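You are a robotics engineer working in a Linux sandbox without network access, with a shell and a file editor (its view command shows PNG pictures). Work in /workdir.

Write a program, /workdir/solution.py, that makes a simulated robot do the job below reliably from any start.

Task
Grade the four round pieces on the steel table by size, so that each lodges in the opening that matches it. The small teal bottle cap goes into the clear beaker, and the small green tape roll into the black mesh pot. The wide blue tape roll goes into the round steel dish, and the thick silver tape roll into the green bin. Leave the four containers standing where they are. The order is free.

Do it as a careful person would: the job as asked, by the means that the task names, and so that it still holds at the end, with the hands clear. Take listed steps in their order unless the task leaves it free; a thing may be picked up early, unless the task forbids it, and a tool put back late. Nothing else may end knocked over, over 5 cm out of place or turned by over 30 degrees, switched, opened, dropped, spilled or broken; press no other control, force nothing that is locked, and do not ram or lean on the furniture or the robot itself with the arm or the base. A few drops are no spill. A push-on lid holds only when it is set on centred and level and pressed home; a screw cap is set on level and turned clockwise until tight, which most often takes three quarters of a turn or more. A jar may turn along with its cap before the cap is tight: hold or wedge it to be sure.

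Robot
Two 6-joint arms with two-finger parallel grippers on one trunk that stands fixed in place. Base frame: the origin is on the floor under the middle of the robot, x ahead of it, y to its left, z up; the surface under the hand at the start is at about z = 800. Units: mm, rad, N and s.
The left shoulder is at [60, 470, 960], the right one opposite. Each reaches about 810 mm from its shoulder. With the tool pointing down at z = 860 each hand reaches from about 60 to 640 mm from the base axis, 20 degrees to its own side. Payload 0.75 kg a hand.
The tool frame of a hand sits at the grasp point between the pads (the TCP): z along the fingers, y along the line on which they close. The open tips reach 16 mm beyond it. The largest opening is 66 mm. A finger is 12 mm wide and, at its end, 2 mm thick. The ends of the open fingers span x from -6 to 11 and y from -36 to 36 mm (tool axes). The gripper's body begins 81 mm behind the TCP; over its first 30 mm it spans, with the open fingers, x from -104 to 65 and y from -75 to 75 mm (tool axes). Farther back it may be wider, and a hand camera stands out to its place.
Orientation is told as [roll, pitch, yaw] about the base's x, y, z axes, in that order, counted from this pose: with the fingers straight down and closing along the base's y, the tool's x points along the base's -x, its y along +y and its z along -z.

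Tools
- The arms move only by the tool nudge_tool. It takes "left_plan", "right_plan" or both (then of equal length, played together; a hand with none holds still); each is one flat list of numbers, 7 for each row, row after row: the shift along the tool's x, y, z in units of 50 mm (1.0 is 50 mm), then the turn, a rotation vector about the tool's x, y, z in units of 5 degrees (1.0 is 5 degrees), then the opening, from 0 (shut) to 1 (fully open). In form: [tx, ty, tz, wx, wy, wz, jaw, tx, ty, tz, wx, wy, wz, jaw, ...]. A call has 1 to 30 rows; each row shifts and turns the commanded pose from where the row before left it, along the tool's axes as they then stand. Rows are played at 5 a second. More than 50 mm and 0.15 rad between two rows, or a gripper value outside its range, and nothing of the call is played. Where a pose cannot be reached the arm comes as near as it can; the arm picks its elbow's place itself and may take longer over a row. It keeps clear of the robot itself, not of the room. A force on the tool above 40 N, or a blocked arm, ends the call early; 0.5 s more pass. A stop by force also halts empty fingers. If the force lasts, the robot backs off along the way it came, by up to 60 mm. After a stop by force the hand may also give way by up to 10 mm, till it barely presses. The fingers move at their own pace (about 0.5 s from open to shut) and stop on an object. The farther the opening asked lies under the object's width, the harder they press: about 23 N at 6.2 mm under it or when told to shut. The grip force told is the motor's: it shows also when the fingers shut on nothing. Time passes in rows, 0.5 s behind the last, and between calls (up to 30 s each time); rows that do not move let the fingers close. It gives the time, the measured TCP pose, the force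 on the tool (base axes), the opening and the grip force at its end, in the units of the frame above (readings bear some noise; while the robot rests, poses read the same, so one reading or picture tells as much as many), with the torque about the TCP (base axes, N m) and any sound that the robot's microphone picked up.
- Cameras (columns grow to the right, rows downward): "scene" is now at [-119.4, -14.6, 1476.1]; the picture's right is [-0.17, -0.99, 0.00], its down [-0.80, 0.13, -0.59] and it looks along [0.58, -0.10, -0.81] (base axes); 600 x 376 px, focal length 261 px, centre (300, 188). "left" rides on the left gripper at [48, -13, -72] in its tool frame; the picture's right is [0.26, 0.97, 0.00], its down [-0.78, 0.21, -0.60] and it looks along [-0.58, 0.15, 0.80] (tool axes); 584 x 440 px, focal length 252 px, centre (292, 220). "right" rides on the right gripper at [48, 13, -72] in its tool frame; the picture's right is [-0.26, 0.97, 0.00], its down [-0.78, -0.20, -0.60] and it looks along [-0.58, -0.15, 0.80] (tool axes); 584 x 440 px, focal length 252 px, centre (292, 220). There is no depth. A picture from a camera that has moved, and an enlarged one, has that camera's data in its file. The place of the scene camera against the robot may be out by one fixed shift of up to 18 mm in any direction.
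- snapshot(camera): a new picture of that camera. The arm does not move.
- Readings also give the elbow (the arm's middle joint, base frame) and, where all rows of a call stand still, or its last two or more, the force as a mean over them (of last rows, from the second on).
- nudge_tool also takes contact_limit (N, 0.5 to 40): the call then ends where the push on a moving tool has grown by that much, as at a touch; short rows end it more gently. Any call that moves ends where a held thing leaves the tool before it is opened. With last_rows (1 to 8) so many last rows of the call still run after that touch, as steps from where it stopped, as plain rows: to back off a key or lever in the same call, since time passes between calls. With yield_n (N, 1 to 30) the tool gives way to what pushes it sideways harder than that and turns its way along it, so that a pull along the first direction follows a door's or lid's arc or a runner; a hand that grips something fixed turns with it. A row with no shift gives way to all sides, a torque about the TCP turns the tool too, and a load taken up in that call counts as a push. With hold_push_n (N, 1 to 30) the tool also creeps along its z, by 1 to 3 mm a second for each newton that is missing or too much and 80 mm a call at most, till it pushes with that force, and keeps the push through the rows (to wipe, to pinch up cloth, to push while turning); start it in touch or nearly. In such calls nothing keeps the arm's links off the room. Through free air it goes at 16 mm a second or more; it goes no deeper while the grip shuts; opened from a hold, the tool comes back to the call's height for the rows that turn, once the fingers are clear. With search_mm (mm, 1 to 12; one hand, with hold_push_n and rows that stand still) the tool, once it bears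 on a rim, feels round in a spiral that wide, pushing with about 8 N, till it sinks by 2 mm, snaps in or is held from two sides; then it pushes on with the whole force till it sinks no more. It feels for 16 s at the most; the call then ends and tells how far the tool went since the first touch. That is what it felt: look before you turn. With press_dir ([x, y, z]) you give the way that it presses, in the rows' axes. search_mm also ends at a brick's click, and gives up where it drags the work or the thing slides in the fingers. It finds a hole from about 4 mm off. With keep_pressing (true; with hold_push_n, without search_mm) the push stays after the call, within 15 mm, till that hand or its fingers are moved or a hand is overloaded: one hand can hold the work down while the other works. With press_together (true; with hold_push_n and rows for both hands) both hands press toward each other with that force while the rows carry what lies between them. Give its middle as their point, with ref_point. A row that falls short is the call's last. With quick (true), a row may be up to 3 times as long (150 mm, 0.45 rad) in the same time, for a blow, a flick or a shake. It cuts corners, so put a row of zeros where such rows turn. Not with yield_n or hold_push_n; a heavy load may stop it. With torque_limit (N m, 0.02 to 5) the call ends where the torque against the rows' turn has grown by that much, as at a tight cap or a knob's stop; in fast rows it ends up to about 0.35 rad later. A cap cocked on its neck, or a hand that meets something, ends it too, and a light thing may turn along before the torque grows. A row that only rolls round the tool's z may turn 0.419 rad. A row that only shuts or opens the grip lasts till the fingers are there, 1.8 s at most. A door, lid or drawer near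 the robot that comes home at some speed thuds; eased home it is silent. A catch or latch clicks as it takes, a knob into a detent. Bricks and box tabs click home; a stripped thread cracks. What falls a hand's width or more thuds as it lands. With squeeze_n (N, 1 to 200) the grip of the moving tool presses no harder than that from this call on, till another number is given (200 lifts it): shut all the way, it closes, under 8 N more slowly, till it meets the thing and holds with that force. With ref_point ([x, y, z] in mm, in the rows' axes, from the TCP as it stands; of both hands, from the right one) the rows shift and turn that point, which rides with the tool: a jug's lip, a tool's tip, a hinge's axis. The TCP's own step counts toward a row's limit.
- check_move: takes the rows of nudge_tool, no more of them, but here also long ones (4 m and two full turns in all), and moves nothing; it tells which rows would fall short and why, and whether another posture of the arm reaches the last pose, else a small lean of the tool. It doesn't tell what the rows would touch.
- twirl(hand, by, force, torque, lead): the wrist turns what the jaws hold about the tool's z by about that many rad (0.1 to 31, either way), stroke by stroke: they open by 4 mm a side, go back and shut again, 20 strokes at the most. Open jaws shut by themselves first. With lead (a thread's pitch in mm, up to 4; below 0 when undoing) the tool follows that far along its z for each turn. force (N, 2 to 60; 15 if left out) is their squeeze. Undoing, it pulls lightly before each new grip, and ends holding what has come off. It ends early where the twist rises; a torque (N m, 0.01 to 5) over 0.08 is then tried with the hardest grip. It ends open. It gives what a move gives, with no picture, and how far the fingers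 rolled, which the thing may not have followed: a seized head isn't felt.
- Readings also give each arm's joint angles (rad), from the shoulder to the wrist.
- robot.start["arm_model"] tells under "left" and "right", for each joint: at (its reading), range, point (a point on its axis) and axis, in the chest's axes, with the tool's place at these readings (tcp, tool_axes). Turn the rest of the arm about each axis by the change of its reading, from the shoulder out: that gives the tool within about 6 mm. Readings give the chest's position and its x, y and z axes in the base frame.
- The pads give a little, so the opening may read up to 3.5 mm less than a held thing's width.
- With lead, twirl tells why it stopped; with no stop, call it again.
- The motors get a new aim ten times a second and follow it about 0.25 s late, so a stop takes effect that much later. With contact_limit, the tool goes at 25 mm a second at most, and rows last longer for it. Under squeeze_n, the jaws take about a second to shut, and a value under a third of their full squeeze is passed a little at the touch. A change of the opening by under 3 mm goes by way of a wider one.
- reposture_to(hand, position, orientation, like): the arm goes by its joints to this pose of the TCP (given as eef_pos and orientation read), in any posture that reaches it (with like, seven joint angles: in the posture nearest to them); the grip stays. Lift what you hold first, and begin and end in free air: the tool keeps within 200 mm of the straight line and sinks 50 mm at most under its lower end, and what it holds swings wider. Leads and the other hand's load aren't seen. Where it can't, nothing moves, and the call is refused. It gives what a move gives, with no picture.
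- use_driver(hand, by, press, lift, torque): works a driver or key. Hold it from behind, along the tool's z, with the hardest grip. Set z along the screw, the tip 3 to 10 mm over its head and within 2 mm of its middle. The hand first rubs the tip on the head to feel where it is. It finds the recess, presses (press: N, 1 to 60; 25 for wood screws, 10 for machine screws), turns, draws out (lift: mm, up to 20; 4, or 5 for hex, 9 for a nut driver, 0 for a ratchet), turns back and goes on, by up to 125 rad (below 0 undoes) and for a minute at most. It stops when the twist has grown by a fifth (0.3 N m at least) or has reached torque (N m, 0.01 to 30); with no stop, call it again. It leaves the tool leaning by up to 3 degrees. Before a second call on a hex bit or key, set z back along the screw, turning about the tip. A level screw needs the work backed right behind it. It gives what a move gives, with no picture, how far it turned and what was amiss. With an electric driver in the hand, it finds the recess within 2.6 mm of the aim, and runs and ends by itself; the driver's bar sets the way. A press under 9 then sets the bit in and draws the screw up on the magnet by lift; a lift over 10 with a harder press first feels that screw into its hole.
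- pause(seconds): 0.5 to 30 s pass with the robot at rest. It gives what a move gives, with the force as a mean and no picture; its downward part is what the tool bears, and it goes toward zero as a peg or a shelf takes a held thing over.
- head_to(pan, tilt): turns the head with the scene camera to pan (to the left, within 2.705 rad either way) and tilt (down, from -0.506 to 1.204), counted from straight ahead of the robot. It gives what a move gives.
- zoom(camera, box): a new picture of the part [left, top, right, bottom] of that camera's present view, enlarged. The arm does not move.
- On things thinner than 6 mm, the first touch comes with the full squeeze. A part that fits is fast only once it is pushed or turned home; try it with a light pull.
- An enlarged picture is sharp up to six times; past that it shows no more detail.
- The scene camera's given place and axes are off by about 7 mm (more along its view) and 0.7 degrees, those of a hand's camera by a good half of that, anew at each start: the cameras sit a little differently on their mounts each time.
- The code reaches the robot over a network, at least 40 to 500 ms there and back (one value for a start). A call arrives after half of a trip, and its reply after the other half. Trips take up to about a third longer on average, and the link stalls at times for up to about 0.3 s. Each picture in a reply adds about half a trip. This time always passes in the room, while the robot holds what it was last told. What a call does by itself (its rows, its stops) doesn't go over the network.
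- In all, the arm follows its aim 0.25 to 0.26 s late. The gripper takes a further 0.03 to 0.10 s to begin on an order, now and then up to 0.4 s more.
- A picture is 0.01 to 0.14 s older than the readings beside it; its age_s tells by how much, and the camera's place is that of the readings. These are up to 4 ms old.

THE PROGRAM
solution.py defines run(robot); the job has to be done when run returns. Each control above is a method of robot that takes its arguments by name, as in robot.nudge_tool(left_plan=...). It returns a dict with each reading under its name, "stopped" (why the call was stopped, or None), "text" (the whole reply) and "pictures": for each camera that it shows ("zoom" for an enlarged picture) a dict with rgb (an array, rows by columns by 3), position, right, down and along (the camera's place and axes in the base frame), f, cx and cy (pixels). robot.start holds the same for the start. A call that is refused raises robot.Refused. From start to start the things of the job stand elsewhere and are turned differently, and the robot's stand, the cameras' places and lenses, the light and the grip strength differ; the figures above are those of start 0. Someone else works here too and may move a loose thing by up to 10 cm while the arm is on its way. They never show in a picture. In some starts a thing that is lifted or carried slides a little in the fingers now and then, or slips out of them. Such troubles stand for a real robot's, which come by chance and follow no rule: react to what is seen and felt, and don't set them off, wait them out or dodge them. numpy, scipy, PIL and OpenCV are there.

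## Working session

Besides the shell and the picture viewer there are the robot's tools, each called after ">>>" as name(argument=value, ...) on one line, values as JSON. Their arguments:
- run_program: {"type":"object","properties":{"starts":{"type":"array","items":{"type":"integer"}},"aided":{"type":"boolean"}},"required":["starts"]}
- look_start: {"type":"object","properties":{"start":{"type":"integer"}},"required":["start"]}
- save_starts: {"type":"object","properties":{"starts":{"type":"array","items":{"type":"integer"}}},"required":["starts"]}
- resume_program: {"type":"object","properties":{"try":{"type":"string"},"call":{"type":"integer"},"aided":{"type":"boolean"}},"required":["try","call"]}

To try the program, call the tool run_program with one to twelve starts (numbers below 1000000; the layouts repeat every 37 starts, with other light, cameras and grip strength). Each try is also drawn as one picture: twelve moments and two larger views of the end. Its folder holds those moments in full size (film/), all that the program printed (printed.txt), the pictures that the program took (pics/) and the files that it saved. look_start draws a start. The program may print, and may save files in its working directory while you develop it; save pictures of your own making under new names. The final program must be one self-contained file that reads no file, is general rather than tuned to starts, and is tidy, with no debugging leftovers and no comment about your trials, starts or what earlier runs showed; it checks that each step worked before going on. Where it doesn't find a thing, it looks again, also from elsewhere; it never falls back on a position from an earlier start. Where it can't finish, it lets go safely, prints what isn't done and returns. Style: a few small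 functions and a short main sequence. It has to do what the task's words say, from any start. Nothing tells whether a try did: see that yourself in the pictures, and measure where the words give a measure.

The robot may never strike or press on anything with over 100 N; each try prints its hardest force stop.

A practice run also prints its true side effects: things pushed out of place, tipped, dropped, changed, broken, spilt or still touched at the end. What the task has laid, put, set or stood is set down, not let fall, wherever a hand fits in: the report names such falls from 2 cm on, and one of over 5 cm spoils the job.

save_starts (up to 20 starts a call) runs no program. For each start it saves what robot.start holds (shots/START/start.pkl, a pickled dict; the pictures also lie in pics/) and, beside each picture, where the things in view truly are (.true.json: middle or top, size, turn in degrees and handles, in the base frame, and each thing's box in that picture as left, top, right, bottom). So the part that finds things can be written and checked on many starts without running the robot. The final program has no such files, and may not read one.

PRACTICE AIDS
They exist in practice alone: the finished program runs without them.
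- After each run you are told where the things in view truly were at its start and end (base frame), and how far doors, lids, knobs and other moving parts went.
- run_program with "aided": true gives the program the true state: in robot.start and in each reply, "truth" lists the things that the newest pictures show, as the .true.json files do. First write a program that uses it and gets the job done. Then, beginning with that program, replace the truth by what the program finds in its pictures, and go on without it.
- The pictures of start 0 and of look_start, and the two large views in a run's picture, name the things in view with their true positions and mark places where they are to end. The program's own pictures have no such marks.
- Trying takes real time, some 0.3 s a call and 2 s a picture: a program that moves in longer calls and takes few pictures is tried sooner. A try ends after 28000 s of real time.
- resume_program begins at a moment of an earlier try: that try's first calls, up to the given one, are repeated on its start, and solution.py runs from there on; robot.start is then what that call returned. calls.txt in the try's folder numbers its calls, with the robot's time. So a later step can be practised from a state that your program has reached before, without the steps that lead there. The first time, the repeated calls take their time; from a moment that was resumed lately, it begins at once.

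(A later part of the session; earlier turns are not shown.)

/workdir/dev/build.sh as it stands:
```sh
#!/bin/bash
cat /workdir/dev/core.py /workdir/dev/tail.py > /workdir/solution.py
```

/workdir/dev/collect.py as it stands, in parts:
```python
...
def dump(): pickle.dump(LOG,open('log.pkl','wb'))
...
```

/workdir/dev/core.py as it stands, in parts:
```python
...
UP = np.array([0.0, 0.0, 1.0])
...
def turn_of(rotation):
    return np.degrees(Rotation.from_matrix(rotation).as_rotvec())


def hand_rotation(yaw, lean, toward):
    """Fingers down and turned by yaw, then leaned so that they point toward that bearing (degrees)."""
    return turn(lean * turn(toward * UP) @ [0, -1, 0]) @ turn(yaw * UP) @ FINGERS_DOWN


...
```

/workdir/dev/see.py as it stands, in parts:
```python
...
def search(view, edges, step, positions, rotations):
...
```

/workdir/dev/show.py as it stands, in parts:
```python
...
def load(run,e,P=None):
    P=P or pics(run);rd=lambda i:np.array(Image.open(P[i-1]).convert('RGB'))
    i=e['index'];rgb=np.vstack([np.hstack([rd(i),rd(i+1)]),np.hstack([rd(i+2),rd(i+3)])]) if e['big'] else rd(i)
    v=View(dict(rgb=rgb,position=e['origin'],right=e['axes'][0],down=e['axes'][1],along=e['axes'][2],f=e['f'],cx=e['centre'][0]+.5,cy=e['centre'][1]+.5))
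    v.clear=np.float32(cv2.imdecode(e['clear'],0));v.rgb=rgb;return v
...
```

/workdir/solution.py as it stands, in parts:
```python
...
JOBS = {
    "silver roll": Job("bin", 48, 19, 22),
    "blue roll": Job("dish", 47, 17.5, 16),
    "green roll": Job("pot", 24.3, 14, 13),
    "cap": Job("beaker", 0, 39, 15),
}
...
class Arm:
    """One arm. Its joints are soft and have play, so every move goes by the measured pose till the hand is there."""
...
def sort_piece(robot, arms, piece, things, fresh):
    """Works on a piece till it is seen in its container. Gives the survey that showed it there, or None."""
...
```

>>> run_program(starts=[20,21,22,23,24,25,26,27,28,29])

```text
start 20: the program ran to its end; ended at 272 s after 176 calls; force stops 0; side effects: none; picture: runs/025_start20/film.png
truly, at the start (base frame, mm): lid middle [400.0, -77.0, 812.0], turned -90.0 degrees; lab beaker middle [609.0, -78.0, 847.0], turned -113.0 degrees; insulating tape middle [366.0, -170.0, 809.0], turned -131.0 degrees; pen pot middle [597.0, -190.0, 849.0], turned -9.0 degrees; masking tape middle [380.0, 172.0, 812.0], turned -7.0 degrees; steel parts dish middle [604.0, 78.0, 821.0], turned -93.0 degrees; duct tape middle [390.0, -452.0, 824.0], turned -57.0 degrees; green parts bin middle [595.0, -457.0, 862.0], turned -167.0 degrees
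truly, at the end (base frame, mm): lab beaker middle [608.0, -77.0, 847.0], turned -113.0 degrees; insulating tape middle [601.0, -190.0, 813.0], turned 106.0 degrees; pen pot middle [598.0, -191.0, 849.0], turned -10.0 degrees; masking tape middle [604.0, 79.0, 826.0], turned -41.0 degrees; steel parts dish middle [604.0, 78.0, 821.0], turned -93.0 degrees; duct tape middle [602.0, -473.0, 828.0], turned -73.0 degrees; green parts bin middle [595.0, -457.0, 862.0], turned -167.0 degrees

start 21: the program ran to its end; ended at 303 s after 171 calls; force stops 0; side effects: none; picture: runs/025_start21/film.png
truly, at the start (base frame, mm): lid middle [350.0, 71.0, 812.0], turned -90.0 degrees; lab beaker middle [447.0, 73.0, 847.0], turned 31.0 degrees; insulating tape middle [348.0, -108.0, 809.0], turned -91.0 degrees; pen pot middle [453.0, -46.0, 849.0], turned 66.0 degrees; masking tape middle [354.0, 255.0, 812.0], turned 110.0 degrees; steel parts dish middle [593.0, 265.0, 821.0], turned -98.0 degrees; duct tape middle [335.0, -336.0, 824.0], turned -98.0 degrees; green parts bin middle [546.0, -257.0, 862.0], turned 0.0 degrees
truly, at the end (base frame, mm): lid middle [455.0, 70.0, 816.0], turned -114.0 degrees; lab beaker middle [448.0, 74.0, 847.0], turned 31.0 degrees; insulating tape middle [458.0, -43.0, 813.0], turned -172.0 degrees; pen pot middle [453.0, -46.0, 849.0], turned 66.0 degrees; masking tape middle [597.0, 267.0, 826.0], turned 77.0 degrees; steel parts dish middle [593.0, 265.0, 821.0], turned -98.0 degrees; duct tape middle [544.0, -292.0, 828.0], turned -147.0 degrees; green parts bin middle [546.0, -257.0, 862.0], turned 0.0 degrees

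start 22: the program ran to its end; ended at 286 s after 203 calls; force stops 0; side effects: none; picture: runs/025_start22/film.png
truly, at the start (base frame, mm): lid middle [350.0, 0.0, 812.0], turned -90.0 degrees; lab beaker middle [544.0, -6.0, 847.0], turned 15.0 degrees; insulating tape middle [378.0, -200.0, 809.0], turned 180.0 degrees; pen pot middle [575.0, -119.0, 849.0], turned 25.0 degrees; masking tape middle [429.0, 175.0, 812.0], turned -91.0 degrees; steel parts dish middle [597.0, 173.0, 821.0], turned 8.0 degrees; duct tape middle [343.0, -390.0, 824.0], turned -4.0 degrees; green parts bin middle [544.0, -377.0, 862.0], turned 162.0 degrees
truly, at the end (base frame, mm): lab beaker middle [543.0, -6.0, 847.0], turned 15.0 degrees; insulating tape middle [578.0, -112.0, 813.0], turned 83.0 degrees; pen pot middle [576.0, -114.0, 849.0], turned 24.0 degrees; masking tape middle [594.0, 177.0, 826.0], turned -79.0 degrees; steel parts dish middle [597.0, 173.0, 821.0], turned 8.0 degrees; duct tape middle [538.0, -415.0, 828.0], turned -48.0 degrees; green parts bin middle [544.0, -377.0, 862.0], turned 162.0 degrees
Setback: the silver roll slipped out of the fingers.

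start 23: the program ran to its end; ended at 279 s after 174 calls; force stops 0; side effects: none; picture: runs/025_start23/film.png
truly, at the start (base frame, mm): lid middle [350.0, 83.0, 812.0], turned -90.0 degrees; lab beaker middle [494.0, 87.0, 847.0], turned -139.0 degrees; insulating tape middle [324.0, -36.0, 809.0], turned -123.0 degrees; pen pot middle [579.0, -44.0, 849.0], turned 170.0 degrees; masking tape middle [353.0, 307.0, 812.0], turned -162.0 degrees; steel parts dish middle [581.0, 307.0, 821.0], turned -85.0 degrees; duct tape middle [336.0, -239.0, 824.0], turned -85.0 degrees; green parts bin middle [510.0, -227.0, 862.0], turned 0.0 degrees
truly, at the end (base frame, mm): lid middle [496.0, 78.0, 816.0], turned -68.0 degrees; lab beaker middle [494.0, 87.0, 847.0], turned -139.0 degrees; insulating tape middle [579.0, -34.0, 813.0], turned -138.0 degrees; pen pot middle [578.0, -37.0, 849.0], turned 165.0 degrees; masking tape middle [583.0, 304.0, 826.0], turned 134.0 degrees; steel parts dish middle [581.0, 307.0, 821.0], turned -85.0 degrees; duct tape middle [516.0, -263.0, 828.0], turned -142.0 degrees; green parts bin middle [510.0, -227.0, 862.0], turned 0.0 degrees

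start 24: the program ran to its end; ended at 294 s after 176 calls; force stops 0; side effects: none; picture: runs/025_start24/film.png
truly, at the start (base frame, mm): lid middle [350.0, 26.0, 812.0], turned -90.0 degrees; lab beaker middle [478.0, 50.0, 847.0], turned -3.0 degrees; insulating tape middle [355.0, -201.0, 809.0], turned 55.0 degrees; pen pot middle [449.0, -66.0, 849.0], turned -26.0 degrees; masking tape middle [347.0, 148.0, 812.0], turned 116.0 degrees; steel parts dish middle [643.0, 217.0, 821.0], turned 45.0 degrees; duct tape middle [321.0, -399.0, 824.0], turned 73.0 degrees; green parts bin middle [556.0, -414.0, 862.0], turned -76.0 degrees
truly, at the end (base frame, mm): lid middle [483.0, 39.0, 816.0], turned -84.0 degrees; lab beaker middle [476.0, 49.0, 847.0], turned -3.0 degrees; insulating tape middle [452.0, -65.0, 813.0], turned -13.0 degrees; pen pot middle [451.0, -67.0, 849.0], turned -27.0 degrees; masking tape middle [642.0, 219.0, 826.0], turned 126.0 degrees; steel parts dish middle [642.0, 217.0, 821.0], turned 45.0 degrees; duct tape middle [554.0, -412.0, 828.0], turned 154.0 degrees; green parts bin middle [556.0, -414.0, 862.0], turned -76.0 degrees

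start 25: the program ran to its end; ended at 286 s after 173 calls; force stops 0; side effects: none; picture: runs/025_start25/film.png
truly, at the start (base frame, mm): lid middle [320.0, 120.0, 812.0], turned -90.0 degrees; lab beaker middle [433.0, 258.0, 847.0], turned 101.0 degrees; insulating tape middle [307.0, 22.0, 809.0], turned 53.0 degrees; pen pot middle [412.0, 25.0, 849.0], turned 103.0 degrees; masking tape middle [320.0, 260.0, 812.0], turned -90.0 degrees; steel parts dish middle [600.0, 205.0, 821.0], turned 146.0 degrees; duct tape middle [321.0, -176.0, 824.0], turned 166.0 degrees; green parts bin middle [480.0, -190.0, 862.0], turned 0.0 degrees
truly, at the end (base frame, mm): lid middle [434.0, 260.0, 816.0], turned -80.0 degrees; lab beaker middle [434.0, 258.0, 847.0], turned 101.0 degrees; insulating tape middle [409.0, 27.0, 813.0], turned 100.0 degrees; pen pot middle [411.0, 26.0, 849.0], turned 103.0 degrees; masking tape middle [601.0, 208.0, 826.0], turned -73.0 degrees; steel parts dish middle [600.0, 205.0, 821.0], turned 146.0 degrees; duct tape middle [478.0, -223.0, 828.0], turned 106.0 degrees; green parts bin middle [480.0, -190.0, 862.0], turned 0.0 degrees

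start 26: the program ran to its end; ended at 312 s after 194 calls; force stops 0; side effects: none; picture: runs/025_start26/film.png
truly, at the start (base frame, mm): lid middle [350.0, -24.0, 812.0], turned -90.0 degrees; lab beaker middle [474.0, -18.0, 847.0], turned -98.0 degrees; insulating tape middle [327.0, -172.0, 809.0], turned 139.0 degrees; pen pot middle [481.0, -139.0, 849.0], turned -45.0 degrees; masking tape middle [317.0, 90.0, 812.0], turned 5.0 degrees; steel parts dish middle [529.0, 145.0, 821.0], turned 49.0 degrees; duct tape middle [321.0, -311.0, 824.0], turned 163.0 degrees; green parts bin middle [547.0, -410.0, 862.0], turned 19.0 degrees
truly, at the end (base frame, mm): lab beaker middle [471.0, -16.0, 847.0], turned -99.0 degrees; insulating tape middle [479.0, -133.0, 813.0], turned 78.0 degrees; pen pot middle [480.0, -137.0, 849.0], turned -43.0 degrees; masking tape middle [528.0, 146.0, 826.0], turned 35.0 degrees; steel parts dish middle [529.0, 145.0, 821.0], turned 49.0 degrees; duct tape middle [551.0, -445.0, 828.0], turned 141.0 degrees; green parts bin middle [547.0, -410.0, 862.0], turned 19.0 degrees
Setback: the green roll is no longer under the hand.

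start 27: the program ran to its end; ended at 263 s after 177 calls; force stops 0; side effects: none; picture: runs/025_start27/film.png
truly, at the start (base frame, mm): lid middle [350.0, -36.0, 812.0], turned -90.0 degrees; lab beaker middle [565.0, -125.0, 847.0], turned 179.0 degrees; insulating tape middle [306.0, -178.0, 809.0], turned 55.0 degrees; pen pot middle [466.0, -166.0, 849.0], turned 169.0 degrees; masking tape middle [336.0, 158.0, 812.0], turned 12.0 degrees; steel parts dish middle [591.0, 111.0, 821.0], turned 159.0 degrees; duct tape middle [339.0, -462.0, 824.0], turned -174.0 degrees; green parts bin middle [609.0, -437.0, 862.0], turned -143.0 degrees
truly, at the end (base frame, mm): lab beaker middle [565.0, -125.0, 847.0], turned 179.0 degrees; insulating tape middle [467.0, -165.0, 813.0], turned -4.0 degrees; pen pot middle [466.0, -166.0, 849.0], turned 169.0 degrees; masking tape middle [588.0, 115.0, 826.0], turned -30.0 degrees; steel parts dish middle [591.0, 111.0, 821.0], turned 159.0 degrees; duct tape middle [609.0, -438.0, 828.0], turned -157.0 degrees; green parts bin middle [609.0, -437.0, 862.0], turned -143.0 degrees

start 28: the program ran to its end; ended at 306 s after 180 calls; force stops 0; side effects: none; picture: runs/025_start28/film.png
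truly, at the start (base frame, mm): lid middle [350.0, 48.0, 812.0], turned -90.0 degrees; lab beaker middle [441.0, 76.0, 847.0], turned -1.0 degrees; insulating tape middle [336.0, -31.0, 809.0], turned 153.0 degrees; pen pot middle [530.0, -72.0, 849.0], turned 95.0 degrees; masking tape middle [420.0, 251.0, 812.0], turned 178.0 degrees; steel parts dish middle [623.0, 239.0, 821.0], turned -168.0 degrees; duct tape middle [352.0, -207.0, 824.0], turned -95.0 degrees; green parts bin middle [628.0, -330.0, 862.0], turned -138.0 degrees
truly, at the end (base frame, mm): lid middle [442.0, 66.0, 816.0], turned -108.0 degrees; lab beaker middle [439.0, 75.0, 847.0], turned 1.0 degrees; insulating tape middle [531.0, -72.0, 813.0], turned 56.0 degrees; pen pot middle [531.0, -74.0, 849.0], turned 93.0 degrees; masking tape middle [623.0, 240.0, 826.0], turned -179.0 degrees; steel parts dish middle [623.0, 238.0, 821.0], turned -168.0 degrees; duct tape middle [651.0, -346.0, 828.0], turned -124.0 degrees; green parts bin middle [628.0, -330.0, 862.0], turned -138.0 degrees

start 29: the program ran to its end; ended at 272 s after 178 calls; force stops 0; side effects: none; picture: runs/025_start29/film.png
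truly, at the start (base frame, mm): lid middle [400.0, -25.0, 812.0], turned -90.0 degrees; lab beaker middle [586.0, -29.0, 847.0], turned -122.0 degrees; insulating tape middle [459.0, -131.0, 809.0], turned 129.0 degrees; pen pot middle [558.0, -142.0, 849.0], turned -176.0 degrees; masking tape middle [373.0, 131.0, 812.0], turned -108.0 degrees; steel parts dish middle [633.0, 150.0, 821.0], turned 54.0 degrees; duct tape middle [365.0, -375.0, 824.0], turned 176.0 degrees; green parts bin middle [599.0, -461.0, 862.0], turned -5.0 degrees
truly, at the end (base frame, mm): lab beaker middle [585.0, -28.0, 847.0], turned -122.0 degrees; insulating tape middle [559.0, -141.0, 813.0], turned 54.0 degrees; pen pot middle [557.0, -142.0, 849.0], turned -176.0 degrees; masking tape middle [632.0, 150.0, 826.0], turned -135.0 degrees; steel parts dish middle [632.0, 150.0, 821.0], turned 54.0 degrees; duct tape middle [590.0, -492.0, 828.0], turned 131.0 degrees; green parts bin middle [599.0, -461.0, 862.0], turned -5.0 degrees
```

```bash
cd /workdir; ls runs/025_start20 runs/025_start20/film; for s in 20 22 26 27 29; do ls runs/025_start$s/pics/*.png | tail -2 | tr '\n' ' '; echo; done
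```

```text
runs/025_start20:
calls.txt
film
film.png
pics
printed.txt
solution.py

runs/025_start20/film:
00_0s.png
01_25s.png
02_44s.png
03_56s.png
04_74s.png
05_97s.png
06_116s.png
07_138s.png
08_169s.png
09_190s.png
10_238s.png
11_272s.png
runs/025_start20/pics/205_zoom.png runs/025_start20/pics/206_zoom.png 
runs/025_start22/pics/233_zoom.png runs/025_start22/pics/234_zoom.png 
runs/025_start26/pics/224_zoom.png runs/025_start26/pics/225_zoom.png 
runs/025_start27/pics/204_zoom.png runs/025_start27/pics/205_zoom.png 
runs/025_start29/pics/206_zoom.png runs/025_start29/pics/207_zoom.png 
```

View /workdir/runs/025_start20/film.png

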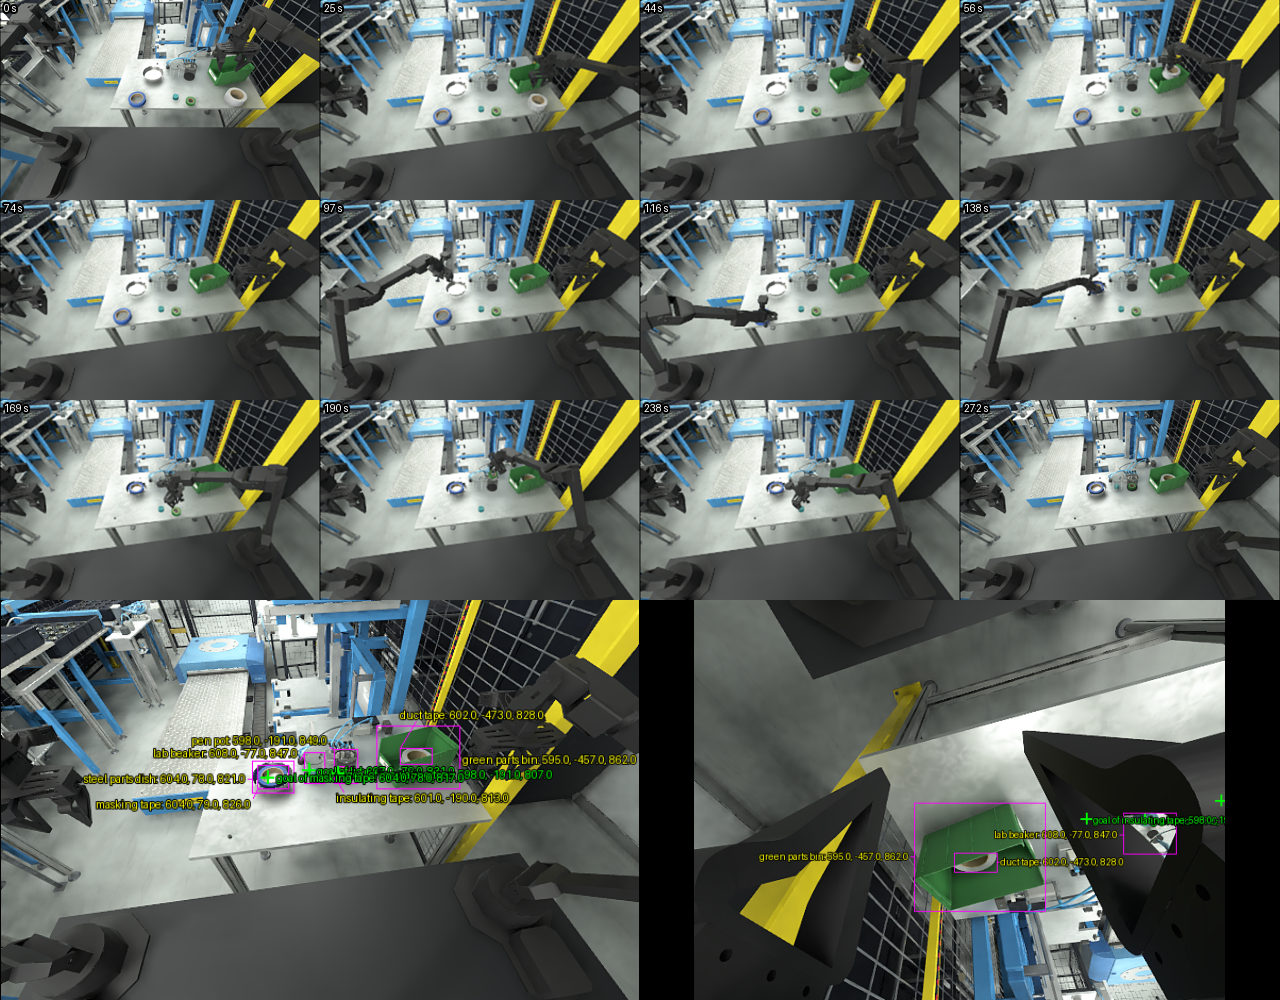

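```bash
cd /workdir; cat > dev/endcheck.py <<'E'
import sys,glob,json,numpy as np,cv2
from PIL import Image
ims=[]
for a in sys.argv[1:]:
    run,x,y=a.split(':');P=sorted(glob.glob('/workdir/runs/%s/pics/*.png'%run))
    if not P[-1].endswith('zoom.png'):
        f=P[-1];im=np.array(Image.open(f).convert('RGB'))[:300,140:440];im=cv2.resize(im,(300,300))
    else:
        rd=lambda f:np.array(Image.open(f).convert('RGB'))
        M=np.vstack([np.hstack([rd(P[-4]),rd(P[-3])]),np.hstack([rd(P[-2]),rd(P[-1])])])
        c=json.load(open(P[-4][:-4]+'.json'));c=c.get('camera',c) if 'position' not in c else c
        l=(np.array([float(x),float(y),845])-c['position'])@np.array([c['right'],c['down'],c['along']]).T
        u,v=int(c['cx']+c['f']*l[0]/l[2]),int(c['cy']+c['f']*l[1]/l[2])
        im=cv2.resize(M[v-90:v+90,u-90:u+90],(300,300),interpolation=cv2.INTER_CUBIC)
    im=im.copy();cv2.putText(im,run,(3,292),0,.5,(255,0,0),1);ims.append(im)
Image.fromarray(np.hstack(ims)).save('/tmp/a.png')
E
cat runs/025_start20/pics/206_zoom.json | head -c 500; python3 dev/endcheck.py 025_start20:608:-77 025_start22:543:-6 025_start26:471:-16 025_start27:565:-125 025_start29:585:-28
```

```text
{"position": [-112.6, -14.1, 1484.2], "right": [-0.1478, -0.989, 0.0], "down": [-0.7429, 0.111, -0.6601], "along": [0.6529, -0.0976, -0.7511], "f": 900.0, "cx": 0.0, "cy": 0.1, "age_s": 0.05}
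```

View /tmp/a.png

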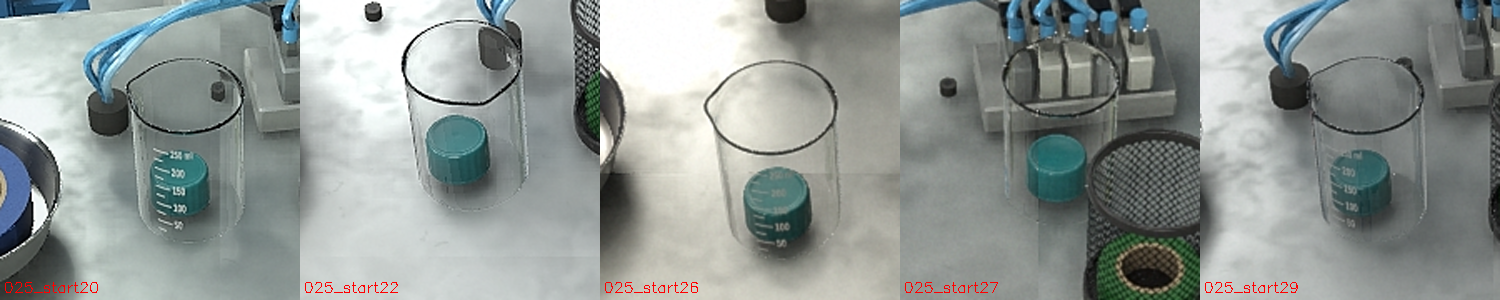

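>>> run_program(starts=[30,31,32,33,34,35,36])

```text
start 30: the program ran to its end; ended at 295 s after 170 calls; force stops 0; side effects: none; picture: runs/026_start30/film.png
truly, at the start (base frame, mm): lid middle [300.0, -7.0, 812.0], turned -90.0 degrees; lab beaker middle [451.0, 5.0, 847.0], turned -94.0 degrees; insulating tape middle [288.0, -141.0, 809.0], turned 47.0 degrees; pen pot middle [461.0, -107.0, 849.0], turned -51.0 degrees; masking tape middle [268.0, 221.0, 812.0], turned 86.0 degrees; steel parts dish middle [538.0, 196.0, 821.0], turned 130.0 degrees; duct tape middle [320.0, -418.0, 824.0], turned 172.0 degrees; green parts bin middle [530.0, -426.0, 862.0], turned 82.0 degrees
truly, at the end (base frame, mm): lid middle [457.0, 12.0, 816.0], turned -101.0 degrees; lab beaker middle [451.0, 5.0, 847.0], turned -94.0 degrees; insulating tape middle [461.0, -105.0, 813.0], turned -50.0 degrees; pen pot middle [461.0, -107.0, 849.0], turned -51.0 degrees; masking tape middle [539.0, 197.0, 826.0], turned 47.0 degrees; steel parts dish middle [538.0, 196.0, 821.0], turned 130.0 degrees; duct tape middle [563.0, -424.0, 828.0], turned -114.0 degrees; green parts bin middle [530.0, -426.0, 862.0], turned 82.0 degrees

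start 31: the program ran to its end; ended at 279 s after 183 calls; force stops 0; side effects: none; picture: runs/026_start31/film.png
truly, at the start (base frame, mm): lid middle [350.0, -58.0, 812.0], turned -90.0 degrees; lab beaker middle [586.0, -58.0, 847.0], turned -24.0 degrees; insulating tape middle [343.0, -221.0, 809.0], turned -5.0 degrees; pen pot middle [451.0, -150.0, 849.0], turned -84.0 degrees; masking tape middle [327.0, 190.0, 812.0], turned -39.0 degrees; steel parts dish middle [557.0, 218.0, 821.0], turned -62.0 degrees; duct tape middle [362.0, -360.0, 824.0], turned 91.0 degrees; green parts bin middle [581.0, -465.0, 862.0], turned 10.0 degrees
truly, at the end (base frame, mm): lid middle [585.0, -35.0, 816.0], turned -107.0 degrees; lab beaker middle [574.0, -39.0, 847.0], turned -26.0 degrees; insulating tape middle [451.0, -149.0, 813.0], turned -53.0 degrees; pen pot middle [450.0, -151.0, 849.0], turned -83.0 degrees; masking tape middle [557.0, 219.0, 826.0], turned -104.0 degrees; steel parts dish middle [557.0, 218.0, 821.0], turned -63.0 degrees; duct tape middle [585.0, -484.0, 828.0], turned 57.0 degrees; green parts bin middle [581.0, -465.0, 862.0], turned 10.0 degrees

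start 32: the program ran to its end; ended at 324 s after 200 calls; force stops 0; side effects: none; picture: runs/026_start32/film.png
truly, at the start (base frame, mm): lid middle [400.0, 33.0, 812.0], turned -90.0 degrees; lab beaker middle [575.0, 67.0, 847.0], turned -179.0 degrees; insulating tape middle [349.0, -79.0, 809.0], turned 156.0 degrees; pen pot middle [578.0, -49.0, 849.0], turned -176.0 degrees; masking tape middle [426.0, 270.0, 812.0], turned 111.0 degrees; steel parts dish middle [619.0, 227.0, 821.0], turned -166.0 degrees; duct tape middle [368.0, -388.0, 824.0], turned -171.0 degrees; green parts bin middle [584.0, -421.0, 862.0], turned -138.0 degrees
truly, at the end (base frame, mm): lid middle [580.0, 61.0, 816.0], turned -77.0 degrees; lab beaker middle [575.0, 67.0, 847.0], turned -179.0 degrees; insulating tape middle [578.0, -47.0, 813.0], turned 60.0 degrees; pen pot middle [577.0, -50.0, 849.0], turned -178.0 degrees; masking tape middle [622.0, 230.0, 826.0], turned 123.0 degrees; steel parts dish middle [619.0, 227.0, 821.0], turned -166.0 degrees; duct tape middle [595.0, -443.0, 828.0], turned -171.0 degrees; green parts bin middle [584.0, -421.0, 862.0], turned -138.0 degrees
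Setback: the blue roll is no longer under the hand.

start 33: the program ran to its end; ended at 406 s after 248 calls; force stops 0; side effects: none; picture: runs/026_start33/film.png
truly, at the start (base frame, mm): lid middle [300.0, -20.0, 812.0], turned -90.0 degrees; lab beaker middle [506.0, -39.0, 847.0], turned 6.0 degrees; insulating tape middle [270.0, -125.0, 809.0], turned 88.0 degrees; pen pot middle [395.0, -108.0, 849.0], turned -174.0 degrees; masking tape middle [311.0, 185.0, 812.0], turned -139.0 degrees; steel parts dish middle [570.0, 162.0, 821.0], turned 139.0 degrees; duct tape middle [289.0, -303.0, 824.0], turned -80.0 degrees; green parts bin middle [493.0, -318.0, 862.0], turned -172.0 degrees
truly, at the end (base frame, mm): lab beaker middle [506.0, -40.0, 847.0], turned 6.0 degrees; insulating tape middle [397.0, -106.0, 813.0], turned -22.0 degrees; pen pot middle [396.0, -109.0, 849.0], turned -174.0 degrees; masking tape middle [572.0, 162.0, 826.0], turned -151.0 degrees; steel parts dish middle [570.0, 162.0, 821.0], turned 139.0 degrees; duct tape middle [241.0, -225.0, 824.0], turned -70.0 degrees; green parts bin middle [493.0, -318.0, 862.0], turned -172.0 degrees
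Setback: the silver roll slipped out of the fingers.
Setback: the fingers did not get down to the silver roll.
Setback: the fingers did not get down to the silver roll.
Setback: the fingers did not get down to the silver roll.
Setback: the fingers did not get down to the silver roll.
Not done: the silver roll was not seen in the bin.

start 34: the program ran to its end; ended at 338 s after 193 calls; force stops 0; side effects: none; picture: runs/026_start34/film.png
truly, at the start (base frame, mm): lid middle [383.0, 70.0, 812.0], turned -90.0 degrees; lab beaker middle [503.0, 82.0, 847.0], turned -90.0 degrees; insulating tape middle [360.0, -118.0, 809.0], turned 37.0 degrees; pen pot middle [547.0, -30.0, 849.0], turned -114.0 degrees; masking tape middle [362.0, 208.0, 812.0], turned -136.0 degrees; steel parts dish middle [641.0, 171.0, 821.0], turned -8.0 degrees; duct tape middle [346.0, -350.0, 824.0], turned 71.0 degrees; green parts bin middle [529.0, -318.0, 862.0], turned 2.0 degrees
truly, at the end (base frame, mm): lid middle [508.0, 72.0, 816.0], turned -81.0 degrees; lab beaker middle [502.0, 81.0, 847.0], turned -90.0 degrees; insulating tape middle [552.0, -31.0, 813.0], turned -30.0 degrees; pen pot middle [552.0, -29.0, 849.0], turned -114.0 degrees; masking tape middle [642.0, 171.0, 826.0], turned -177.0 degrees; steel parts dish middle [641.0, 171.0, 821.0], turned -8.0 degrees; duct tape middle [529.0, -349.0, 828.0], turned 30.0 degrees; green parts bin middle [529.0, -318.0, 862.0], turned 2.0 degrees
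Setback: the silver roll is no longer under the hand.

start 35: the program ran to its end; ended at 268 s after 166 calls; force stops 0; side effects: none; picture: runs/026_start35/film.png
truly, at the start (base frame, mm): lid middle [300.0, 28.0, 812.0], turned -90.0 degrees; lab beaker middle [541.0, 26.0, 847.0], turned 40.0 degrees; insulating tape middle [252.0, -135.0, 809.0], turned -13.0 degrees; pen pot middle [400.0, -70.0, 849.0], turned -25.0 degrees; masking tape middle [284.0, 243.0, 812.0], turned 34.0 degrees; steel parts dish middle [553.0, 253.0, 821.0], turned 1.0 degrees; duct tape middle [289.0, -422.0, 824.0], turned -32.0 degrees; green parts bin middle [487.0, -280.0, 862.0], turned -6.0 degrees
truly, at the end (base frame, mm): lid middle [550.0, 24.0, 816.0], turned -77.0 degrees; lab beaker middle [542.0, 28.0, 847.0], turned 40.0 degrees; insulating tape middle [398.0, -71.0, 813.0], turned -111.0 degrees; pen pot middle [400.0, -72.0, 849.0], turned -25.0 degrees; masking tape middle [555.0, 254.0, 826.0], turned 6.0 degrees; steel parts dish middle [553.0, 253.0, 821.0], turned 1.0 degrees; duct tape middle [488.0, -314.0, 828.0], turned -64.0 degrees; green parts bin middle [487.0, -280.0, 862.0], turned -6.0 degrees

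start 36: the program ran to its end; ended at 269 s after 170 calls; force stops 0; side effects: none; picture: runs/026_start36/film.png
truly, at the start (base frame, mm): lid middle [300.0, -89.0, 812.0], turned -90.0 degrees; lab beaker middle [431.0, -39.0, 847.0], turned -14.0 degrees; insulating tape middle [294.0, -176.0, 809.0], turned -178.0 degrees; pen pot middle [460.0, -216.0, 849.0], turned -95.0 degrees; masking tape middle [298.0, 102.0, 812.0], turned -39.0 degrees; steel parts dish middle [527.0, 178.0, 821.0], turned 122.0 degrees; duct tape middle [275.0, -417.0, 824.0], turned 66.0 degrees; green parts bin middle [529.0, -421.0, 862.0], turned -7.0 degrees
truly, at the end (base frame, mm): lab beaker middle [431.0, -39.0, 847.0], turned -14.0 degrees; insulating tape middle [462.0, -219.0, 813.0], turned 64.0 degrees; pen pot middle [461.0, -215.0, 849.0], turned -95.0 degrees; masking tape middle [530.0, 181.0, 826.0], turned -89.0 degrees; steel parts dish middle [527.0, 178.0, 821.0], turned 122.0 degrees; duct tape middle [535.0, -463.0, 828.0], turned 45.0 degrees; green parts bin middle [529.0, -421.0, 862.0], turned -7.0 degrees
```

```bash
cd /workdir; sed -n 20,75p runs/026_start33/calls.txt | cut -c1-150; ls runs/026_start33/pics | grep png | sed -n 1,45p | tr '\n' ' '; ls runs/026_start33/film
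```

```text
20 33.1 s snapshot
21 35.0 s nudge_tool
22 36.6 s nudge_tool
23 37.9 s nudge_tool
24 39.4 s nudge_tool
25 43.1 s nudge_tool
26 45.2 s nudge_tool
27 46.3 s nudge_tool
28 46.5 s zoom
29 46.7 s zoom
30 47.0 s zoom
31 47.3 s zoom
32 59.4 s nudge_tool
33 59.6 s snapshot
34 62.7 s nudge_tool
35 63.8 s nudge_tool
36 64.0 s snapshot
37 66.6 s nudge_tool
38 68.1 s nudge_tool
39 69.5 s nudge_tool
40 70.7 s nudge_tool
41 70.8 s snapshot
42 72.4 s nudge_tool
43 72.6 s snapshot
44 74.4 s nudge_tool
45 75.9 s nudge_tool
46 77.0 s nudge_tool
47 78.1 s nudge_tool
48 79.2 s nudge_tool
49 80.9 s nudge_tool
50 83.5 s nudge_tool
51 83.7 s zoom
52 84.0 s zoom
53 84.3 s zoom
54 84.6 s zoom
55 97.5 s nudge_tool
56 97.7 s snapshot
57 100.8 s nudge_tool
58 102.0 s nudge_tool
59 102.2 s snapshot
60 104.9 s nudge_tool
61 106.4 s nudge_tool
62 107.9 s nudge_tool
63 109.0 s nudge_tool
64 109.3 s snapshot
65 110.8 s nudge_tool
66 111.0 s snapshot
67 112.9 s nudge_tool
68 114.4 s nudge_tool
69 115.5 s nudge_tool
70 116.7 s nudge_tool
71 118.3 s nudge_tool
72 121.0 s nudge_tool
73 121.2 s zoom
74 121.5 s zoom
75 121.8 s zoom
000_left.png 000_right.png 000_scene.png 005_zoom.png 006_zoom.png 007_zoom.png 008_zoom.png 011_right.png 013_right.png 021_right.png 024_right.png 034_zoom.png 035_zoom.png 036_zoom.png 037_zoom.png 040_right.png 043_right.png 049_right.png 052_right.png 062_zoom.png 063_zoom.png 064_zoom.png 065_zoom.png 068_right.png 071_right.png 077_right.png 080_right.png 088_zoom.png 089_zoom.png 090_zoom.png 091_zoom.png 095_right.png 098_right.png 104_right.png 106_right.png 108_right.png 117_zoom.png 118_zoom.png 119_zoom.png 120_zoom.png 123_right.png 126_right.png 131_right.png 133_right.png 141_zoom.png 00_0s.png
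01_25s.png
02_43s.png
03_78s.png
04_105s.png
05_135s.png
06_161s.png
07_197s.png
08_234s.png
09_300s.png
10_352s.png
11_406s.png
```

View /workdir/runs/026_start33/film.png

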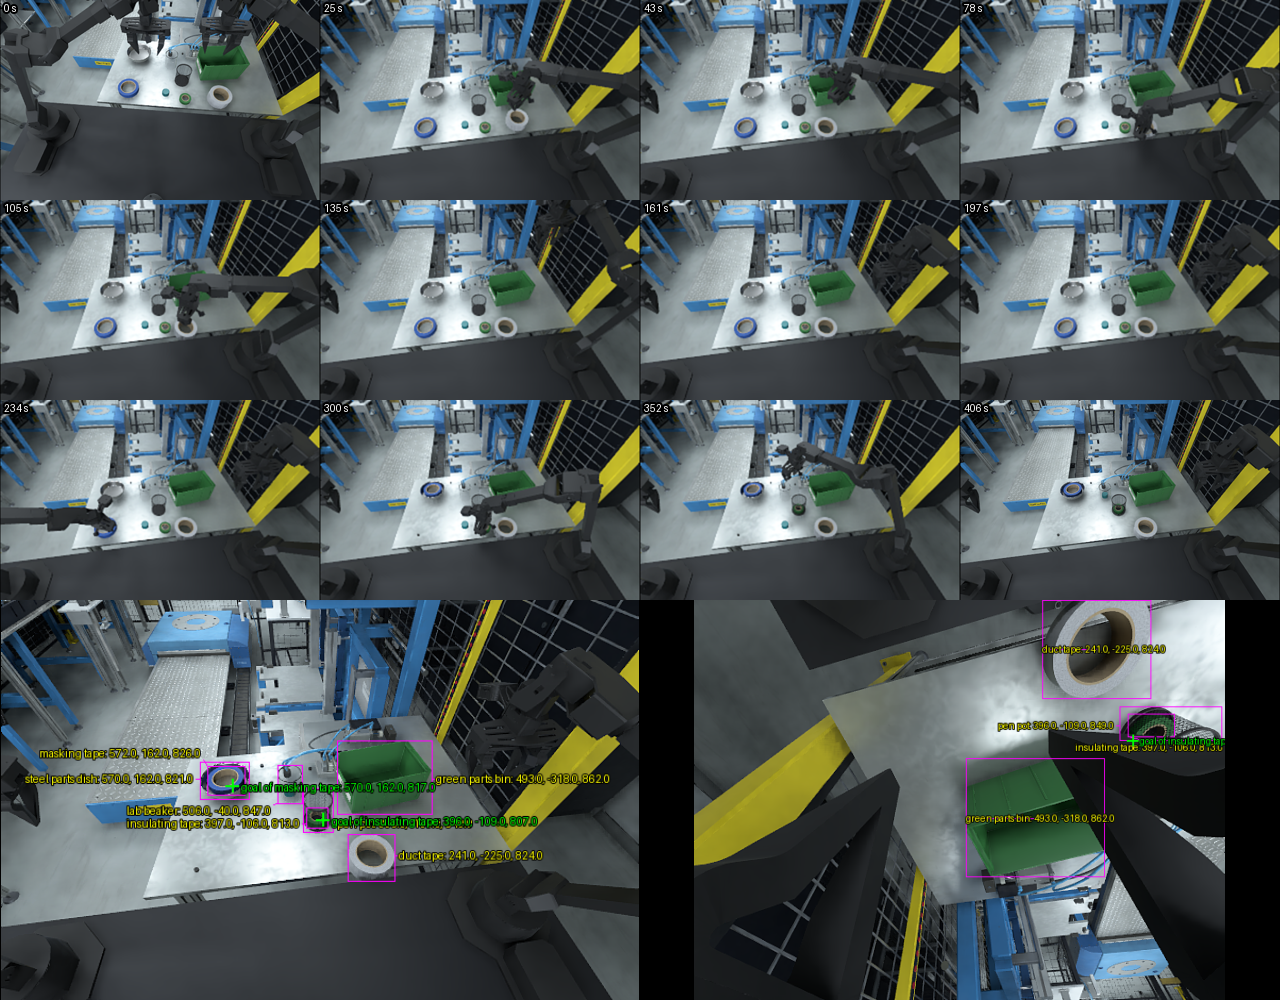

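```bash
cd /workdir; bash dev/build.sh; cat >> solution.py <<'E'
TRIES = 1
JOBS_ALL = JOBS
def _only(robot):
    arms = [Arm(robot, side) for side in ("left", "right")]
    sort_piece(robot, arms, "silver roll", {}, None)
_run0 = _only
E
```

```text
(no output)
```

>>> resume_program(try="026_start33", call=27, aided=true)

```text
start 33: the program ran to its end; ended at 88 s after 32 calls; force stops 0; side effects: none; picture: runs/027_start33/film.png
truly, at the start (base frame, mm): lid middle [300.0, -20.0, 812.0], turned -90.0 degrees; lab beaker middle [506.0, -39.0, 847.0], turned 6.0 degrees; insulating tape middle [270.0, -125.0, 809.0], turned 88.0 degrees; pen pot middle [395.0, -108.0, 849.0], turned -174.0 degrees; masking tape middle [311.0, 185.0, 812.0], turned -139.0 degrees; steel parts dish middle [570.0, 162.0, 821.0], turned 139.0 degrees; duct tape middle [289.0, -303.0, 824.0], turned -80.0 degrees; green parts bin middle [493.0, -318.0, 862.0], turned -172.0 degrees
truly, at the end (base frame, mm): lid middle [300.0, -20.0, 812.0], turned -90.0 degrees; lab beaker middle [506.0, -39.0, 847.0], turned 6.0 degrees; insulating tape middle [270.0, -125.0, 809.0], turned 88.0 degrees; pen pot middle [395.0, -108.0, 849.0], turned -174.0 degrees; masking tape middle [311.0, 185.0, 812.0], turned -139.0 degrees; steel parts dish middle [570.0, 162.0, 821.0], turned 139.0 degrees; duct tape middle [241.0, -225.0, 824.0], turned -70.0 degrees; green parts bin middle [493.0, -318.0, 862.0], turned -172.0 degrees
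Setback: the fingers did not get down to the silver roll.
Not done: the silver roll was not seen in the bin.
clock 87 real 89 calls 32
```

```bash
cd /workdir; sed 's/  */ /g; s/\[ /[/g; s/ \]/]/g' runs/027_start33/log.txt | grep -v "fit scene\|fingers score" | cut -c1-260
```

```text
 48.2 #4 nudge r 2 [217.4 -402. 1123.7] [0.6 -0.7 -0.2] F [8.3 1.1 8.5] open 65.8 grip 0.1 
 48.2 #4 survey
 48.2 #8 plan_grasp silver roll
 48.2 #8 plan_grasp silver roll
 48.2 #8 plan right 2.7 lean 0.0
 48.2 #8 first_sight bin
 62.2 #9 nudge r 7 [402.8 -345.9 1206.5] [-0.2 -9.9 21.6] F [-11.8 -3. -13.9] open 65.8 grip 0.0 
 62.2 #10 fit hand pic8 bin score 0.58 [491.7 -311.8 921.8] moved [-3.2 -17.9 -3.2] vs true [-1.3 6.2 -3.2] 0.2s
 62.2 #10 shift [11.2 -23.1 1.2] skew [-1. -2.4 -2.9] mount [0.3 -2.4 0.7]
 62.2 #10 first_sight silver roll
 65.5 #11 nudge r 10 [255.9 -234.4 993.5] [1.5 -0.1 54.2] F [0.8 -0.8 6.5] open 65.8 grip 0.1 
 66.7 #12 nudge r 2 [256.3 -235.7 978.6] [1.1 2.3 54.8] F [-0.9 0.4 5.] open 65.8 grip 0.1 
 66.7 #13 fit hand pic9 silver roll score 0.84 [241.1 -222.9 848.9] moved [-14.5 0.4 -0.2] vs true [0.1 2.1 0.9] 0.3s
 66.7 #13 fit hand pic9 silver roll score 0.18 [255.7 -216.5 850.1] moved [0.1 6.7 -8.6] vs true [14.7 8.5 2.1] 0.3s
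 66.7 #13 shift [-5.3 -25. 1.] skew [-1. -1.1 -2.9] mount [0.3 -2.4 0.8]
 66.7 #13 pick silver roll
 66.7 #13 plan_grasp silver roll
 66.7 #13 plan right 2.7 lean 0.0
 69.3 #14 nudge r 3 [203.3 -195.3 980.1] [0.8 1.5 56.3] F [0.8 -0.5 -5.4] open 46.8 grip 0.0 
 69.3 #14 home_in silver roll
 70.8 #15 nudge r 4 [204. -190.8 944.4] [0.8 0.6 56.5] F [0.5 0.3 5.3] open 46.8 grip 0.0 
 72.3 #16 nudge r 4 [201.9 -192.3 904.1] [1.1 1. 57.2] F [-0.2 0.3 5.5] open 46.8 grip 0.0 
 73.4 #17 nudge r 2 [201.8 -193.5 895.7] [1. 1.3 57.1] F [-0.2 0.4 7.] open 46.8 grip 0.0 
 73.4 #18 fit hand pic10 silver roll score 0.82 [237.8 -229. 848.5] moved [-1.2 -3.8 -0.5] vs true [-3.2 -4. 0.5] 0.2s
 75.1 #19 nudge r 2 [205.3 -198.1 878.2] [1. 1. 55.9] F [-0.5 1.4 5.9] open 46.8 grip 0.0 
 75.1 #20 fit hand pic11 silver roll score 0.78 [237.6 -229. 848.2] moved [-0.3 -0. -0.3] vs true [-3.4 -4. 0.2] 0.2s
 76.8 #21 nudge r 2 [202.9 -197.3 872.5] [0.9 1.3 56.4] F [0.4 -2. 5.9] open 46.8 grip 0.0 
 76.8 #22 fit hand pic12 silver roll score 0.78 [237.7 -228.8 847.6] moved [0.1 0.2 -0.6] vs true [-3.3 -3.8 -0.4] 0.2s
 76.8 #22 homed silver roll goal [201.3 -197.3 841.6] off [0.2 0.5 -30.1]
 78.8 #23 nudge r 4 [203.2 -195.4 861.5] [1. 1. 56.3] F [0.6 0.5 6.8] open 46.8 grip 0.1 
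 80.4 #24 nudge r 4 [202.7 -196.3 853.7] [1. 1.1 56.5] F [1.6 1.9 7.2] open 46.8 grip 0.1 
 81.5 #25 nudge r 4 [202.8 -196.4 852.7] [1. 1.1 56.6] F [1.4 -0.2 6.3] open 46.8 grip 0.2 
 82.6 #26 nudge r 3 [202.6 -196.5 852.5] [1. 1.2 56.6] F [0.5 0.2 5.9] open 46.8 grip 0.1 
 82.6 #26 SETBACK pick the fingers did not get down to the silver roll
 84.3 #27 nudge r 5 [202.2 -195.6 979.4] [1.3 0.2 56.9] F [-0.5 2.6 -8.8] open 46.8 grip 0.1 
 87.0 #28 nudge r 10 [217.9 -403.2 1119.1] [-0.2 2.2 2.7] F [2.3 0.7 -7.4] open 65.8 grip 0.1 
 87.0 #28 survey
```

```bash
cd /workdir; cat > dev/t_trunk.py <<'E'

def rows_to(arm, position, rotation, downs):
    way, twist = position - arm.position, turn_of(arm.read_rotation.T @ rotation)
    rows = [(*(way @ arm.read_rotation / 50), *(twist / 5), 0.7)]
    rows += [(*(-d * UP @ rotation / 50), 0, 0, 0, 0.7) for d in downs]
    return [float(v) for r in rows for v in r]

def run(robot):
    arm = Arm(robot, "right")
    for x, y, yaw in ((202, -196, 56), (202, -196, 0), (170, -196, 0)):
        r = robot.check_move(right_plan=rows_to(arm, np.array([x, y, 900.]), hand_rotation(yaw, 0, 0), [10] * 8))
        print(x, y, yaw, {k: v for k, v in r.items() if k != "text" and "pictures" not in k and "left" not in k and "right" not in k}, r["text"][:900])
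E
cat dev/core.py dev/t_trunk.py > solution.py
```

```text
(no output)
```

>>> run_program(starts=[33], aided=true)

```text
start 33: the program ran to its end; ended at 1 s after 3 calls; force stops 0; side effects: none; picture: runs/028_start33/film.png
truly, at the start (base frame, mm): lid middle [300.0, -20.0, 812.0], turned -90.0 degrees; lab beaker middle [506.0, -39.0, 847.0], turned 6.0 degrees; insulating tape middle [270.0, -125.0, 809.0], turned 88.0 degrees; pen pot middle [395.0, -108.0, 849.0], turned -174.0 degrees; masking tape middle [311.0, 185.0, 812.0], turned -139.0 degrees; steel parts dish middle [570.0, 162.0, 821.0], turned 139.0 degrees; duct tape middle [289.0, -303.0, 824.0], turned -80.0 degrees; green parts bin middle [493.0, -318.0, 862.0], turned -172.0 degrees
truly, at the end (base frame, mm): lid middle [300.0, -20.0, 812.0], turned -90.0 degrees; lab beaker middle [506.0, -39.0, 847.0], turned 6.0 degrees; insulating tape middle [270.0, -125.0, 809.0], turned 88.0 degrees; pen pot middle [395.0, -108.0, 849.0], turned -174.0 degrees; masking tape middle [311.0, 185.0, 812.0], turned -139.0 degrees; steel parts dish middle [570.0, 162.0, 821.0], turned 139.0 degrees; duct tape middle [289.0, -303.0, 824.0], turned -80.0 degrees; green parts bin middle [493.0, -318.0, 862.0], turned -172.0 degrees
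 -90.0, 'tilt': 0, 'foot_top_z': [800.0, 824.0]}, {'name': 'lab beaker', 'centre': [506.0, -39.0, 847.0], 'size': [75.0, 71.0, 95.0], 'yaw': 6.0, 'tilt': 0, 'foot_top_z': [800.0, 895.0]}, {'name': 'insulating tape', 'centre': [270.0, -125.0, 809.0], 'size': [62.0, 62.0, 19.0], 'yaw': 88.0, 'tilt': 0, 'foot_top_z': [800.0, 819.0]}, {'name': 'pen pot', 'centre': [395.0, -108.0, 849.0], 'size': [80.0, 80.0, 98.0], 'yaw': -174.0, 'tilt': 0, 'foot_top_z': [800.0, 898.0]}, {'name': 'masking tape', 'centre': [311.0, 185.0, 812.0], 'size': [112.0, 112.0, 25.0], 'yaw': -139.0, 'tilt': 0, 'foot_top_z': [800.0, 825.0]}, {'name': 'steel parts dish', 'centre': [570.0, 162.0, 821.0], 'size': [150.0, 146.0, 42.0], 'yaw': 139.0, 'tilt': 0, 'foot_top_z': [800.0, 842.0]}, {'name': 'duct tape', 'centre': [289.0, -303.0, 824.0], 'size': [115.0, 115.0, 48.0], 'yaw': -80.0, 'tilt': 0, 'foot_top_z': [800.0, 848.0]}, {'name': 'green parts bin', 'centre': [493.0, -318.0, 862.0], 'size': [150.0, 235.0, 125.0], 'yaw': -172.0, 'tilt': 0, 'foot_top_z': [800.0, 925.0], 'handles': [[476.0, -205.0, 865.0]]}]} every row is in reach
170 -196 0 {'stopped': None, 'truth': [{'name': 'lid', 'centre': [300.0, -20.0, 812.0], 'size': [40.0, 40.0, 24.0], 'yaw': -90.0, 'tilt': 0, 'foot_top_z': [800.0, 824.0]}, {'name': 'lab beaker', 'centre': [506.0, -39.0, 847.0], 'size': [75.0, 71.0, 95.0], 'yaw': 6.0, 'tilt': 0, 'foot_top_z': [800.0, 895.0]}, {'name': 'insulating tape', 'centre': [270.0, -125.0, 809.0], 'size': [62.0, 62.0, 19.0], 'yaw': 88.0, 'tilt': 0, 'foot_top_z': [800.0, 819.0]}, {'name': 'pen pot', 'centre': [395.0, -108.0, 849.0], 'size': [80.0, 80.0, 98.0], 'yaw': -174.0, 'tilt': 0, 'foot_top_z': [800.0, 898.0]}, {'name': 'masking tape', 'centre': [311.0, 185.0, 812.0], 'size': [112.0, 112.0, 25.0], 'yaw':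 -139.0, 'tilt': 0, 'foot_top_z': [800.0, 825.0]}, {'name': 'steel parts dish', 'centre': [570.0, 162.0, 821.0], 'size': [150.0, 146.0, 42.0], 'yaw': 139.0, 'tilt': 0, 'foot_top_z': [800.0, 842.0]}, {'name': 'duct tape', 'centre': [289.0, -303.0, 824.0], 'size': [115.0, 115.0, 48.0], 'yaw': -80.0, 'tilt': 0, 'foot_top_z': [800.0, 848.0]}, {'name': 'green parts bin', 'centre': [493.0, -318.0, 862.0], 'size': [150.0, 235.0, 125.0], 'yaw': -172.0, 'tilt': 0, 'foot_top_z': [800.0, 925.0], 'handles': [[476.0, -205.0, 865.0]]}]} right hand would fall short: row 7, 8, 9 (row 7: the arm would meet the robot's body; short by 10.0 mm and 0.0 rad; no clear posture reaches the last pose from here)
```

```bash
cd /workdir; cat > dev/t_trunk.py <<'E'

import re, json
def rows_to(arm, position, rotation, downs):
    way, twist = position - arm.position, turn_of(arm.read_rotation.T @ rotation)
    rows = [(*(way @ arm.read_rotation / 50), *(twist / 5), 0.7)]
    rows += [(*(-d * UP @ rotation / 50), 0, 0, 0, 0.7) for d in downs]
    return [float(v) for r in rows for v in r]

def run(robot):
    out = []
    for side, ys in (("right", (-520, -430, -330, -196, -60)), ("left", (200, 400))):
        arm = Arm(robot, side)
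        for y in ys:
            for x in (130, 160, 180, 200, 220, 240):
                for yaw, lean in ((0, 0), (30, 0), (60, 0), (90, 0), (-45, 0), (45, 20), (0, 20), (0, 40)):
                    yaw = -yaw * arm.sign
                    r = robot.check_move(**{side + "_plan": rows_to(arm, np.array([x, y, 955.]), hand_rotation(yaw, lean, yaw), [5] * 29)})
                    m = re.search(r"row (\d+): (.*?);", r["text"])
                    out.append((side, x, y, yaw, lean, int(m.group(1)) if m else 0, m.group(2) if m else "", r["text"][:200]))
    json.dump(out, open("trunk.json", "w"))
E
cat dev/core.py dev/t_trunk.py > solution.py
```

```text
(no output)
```

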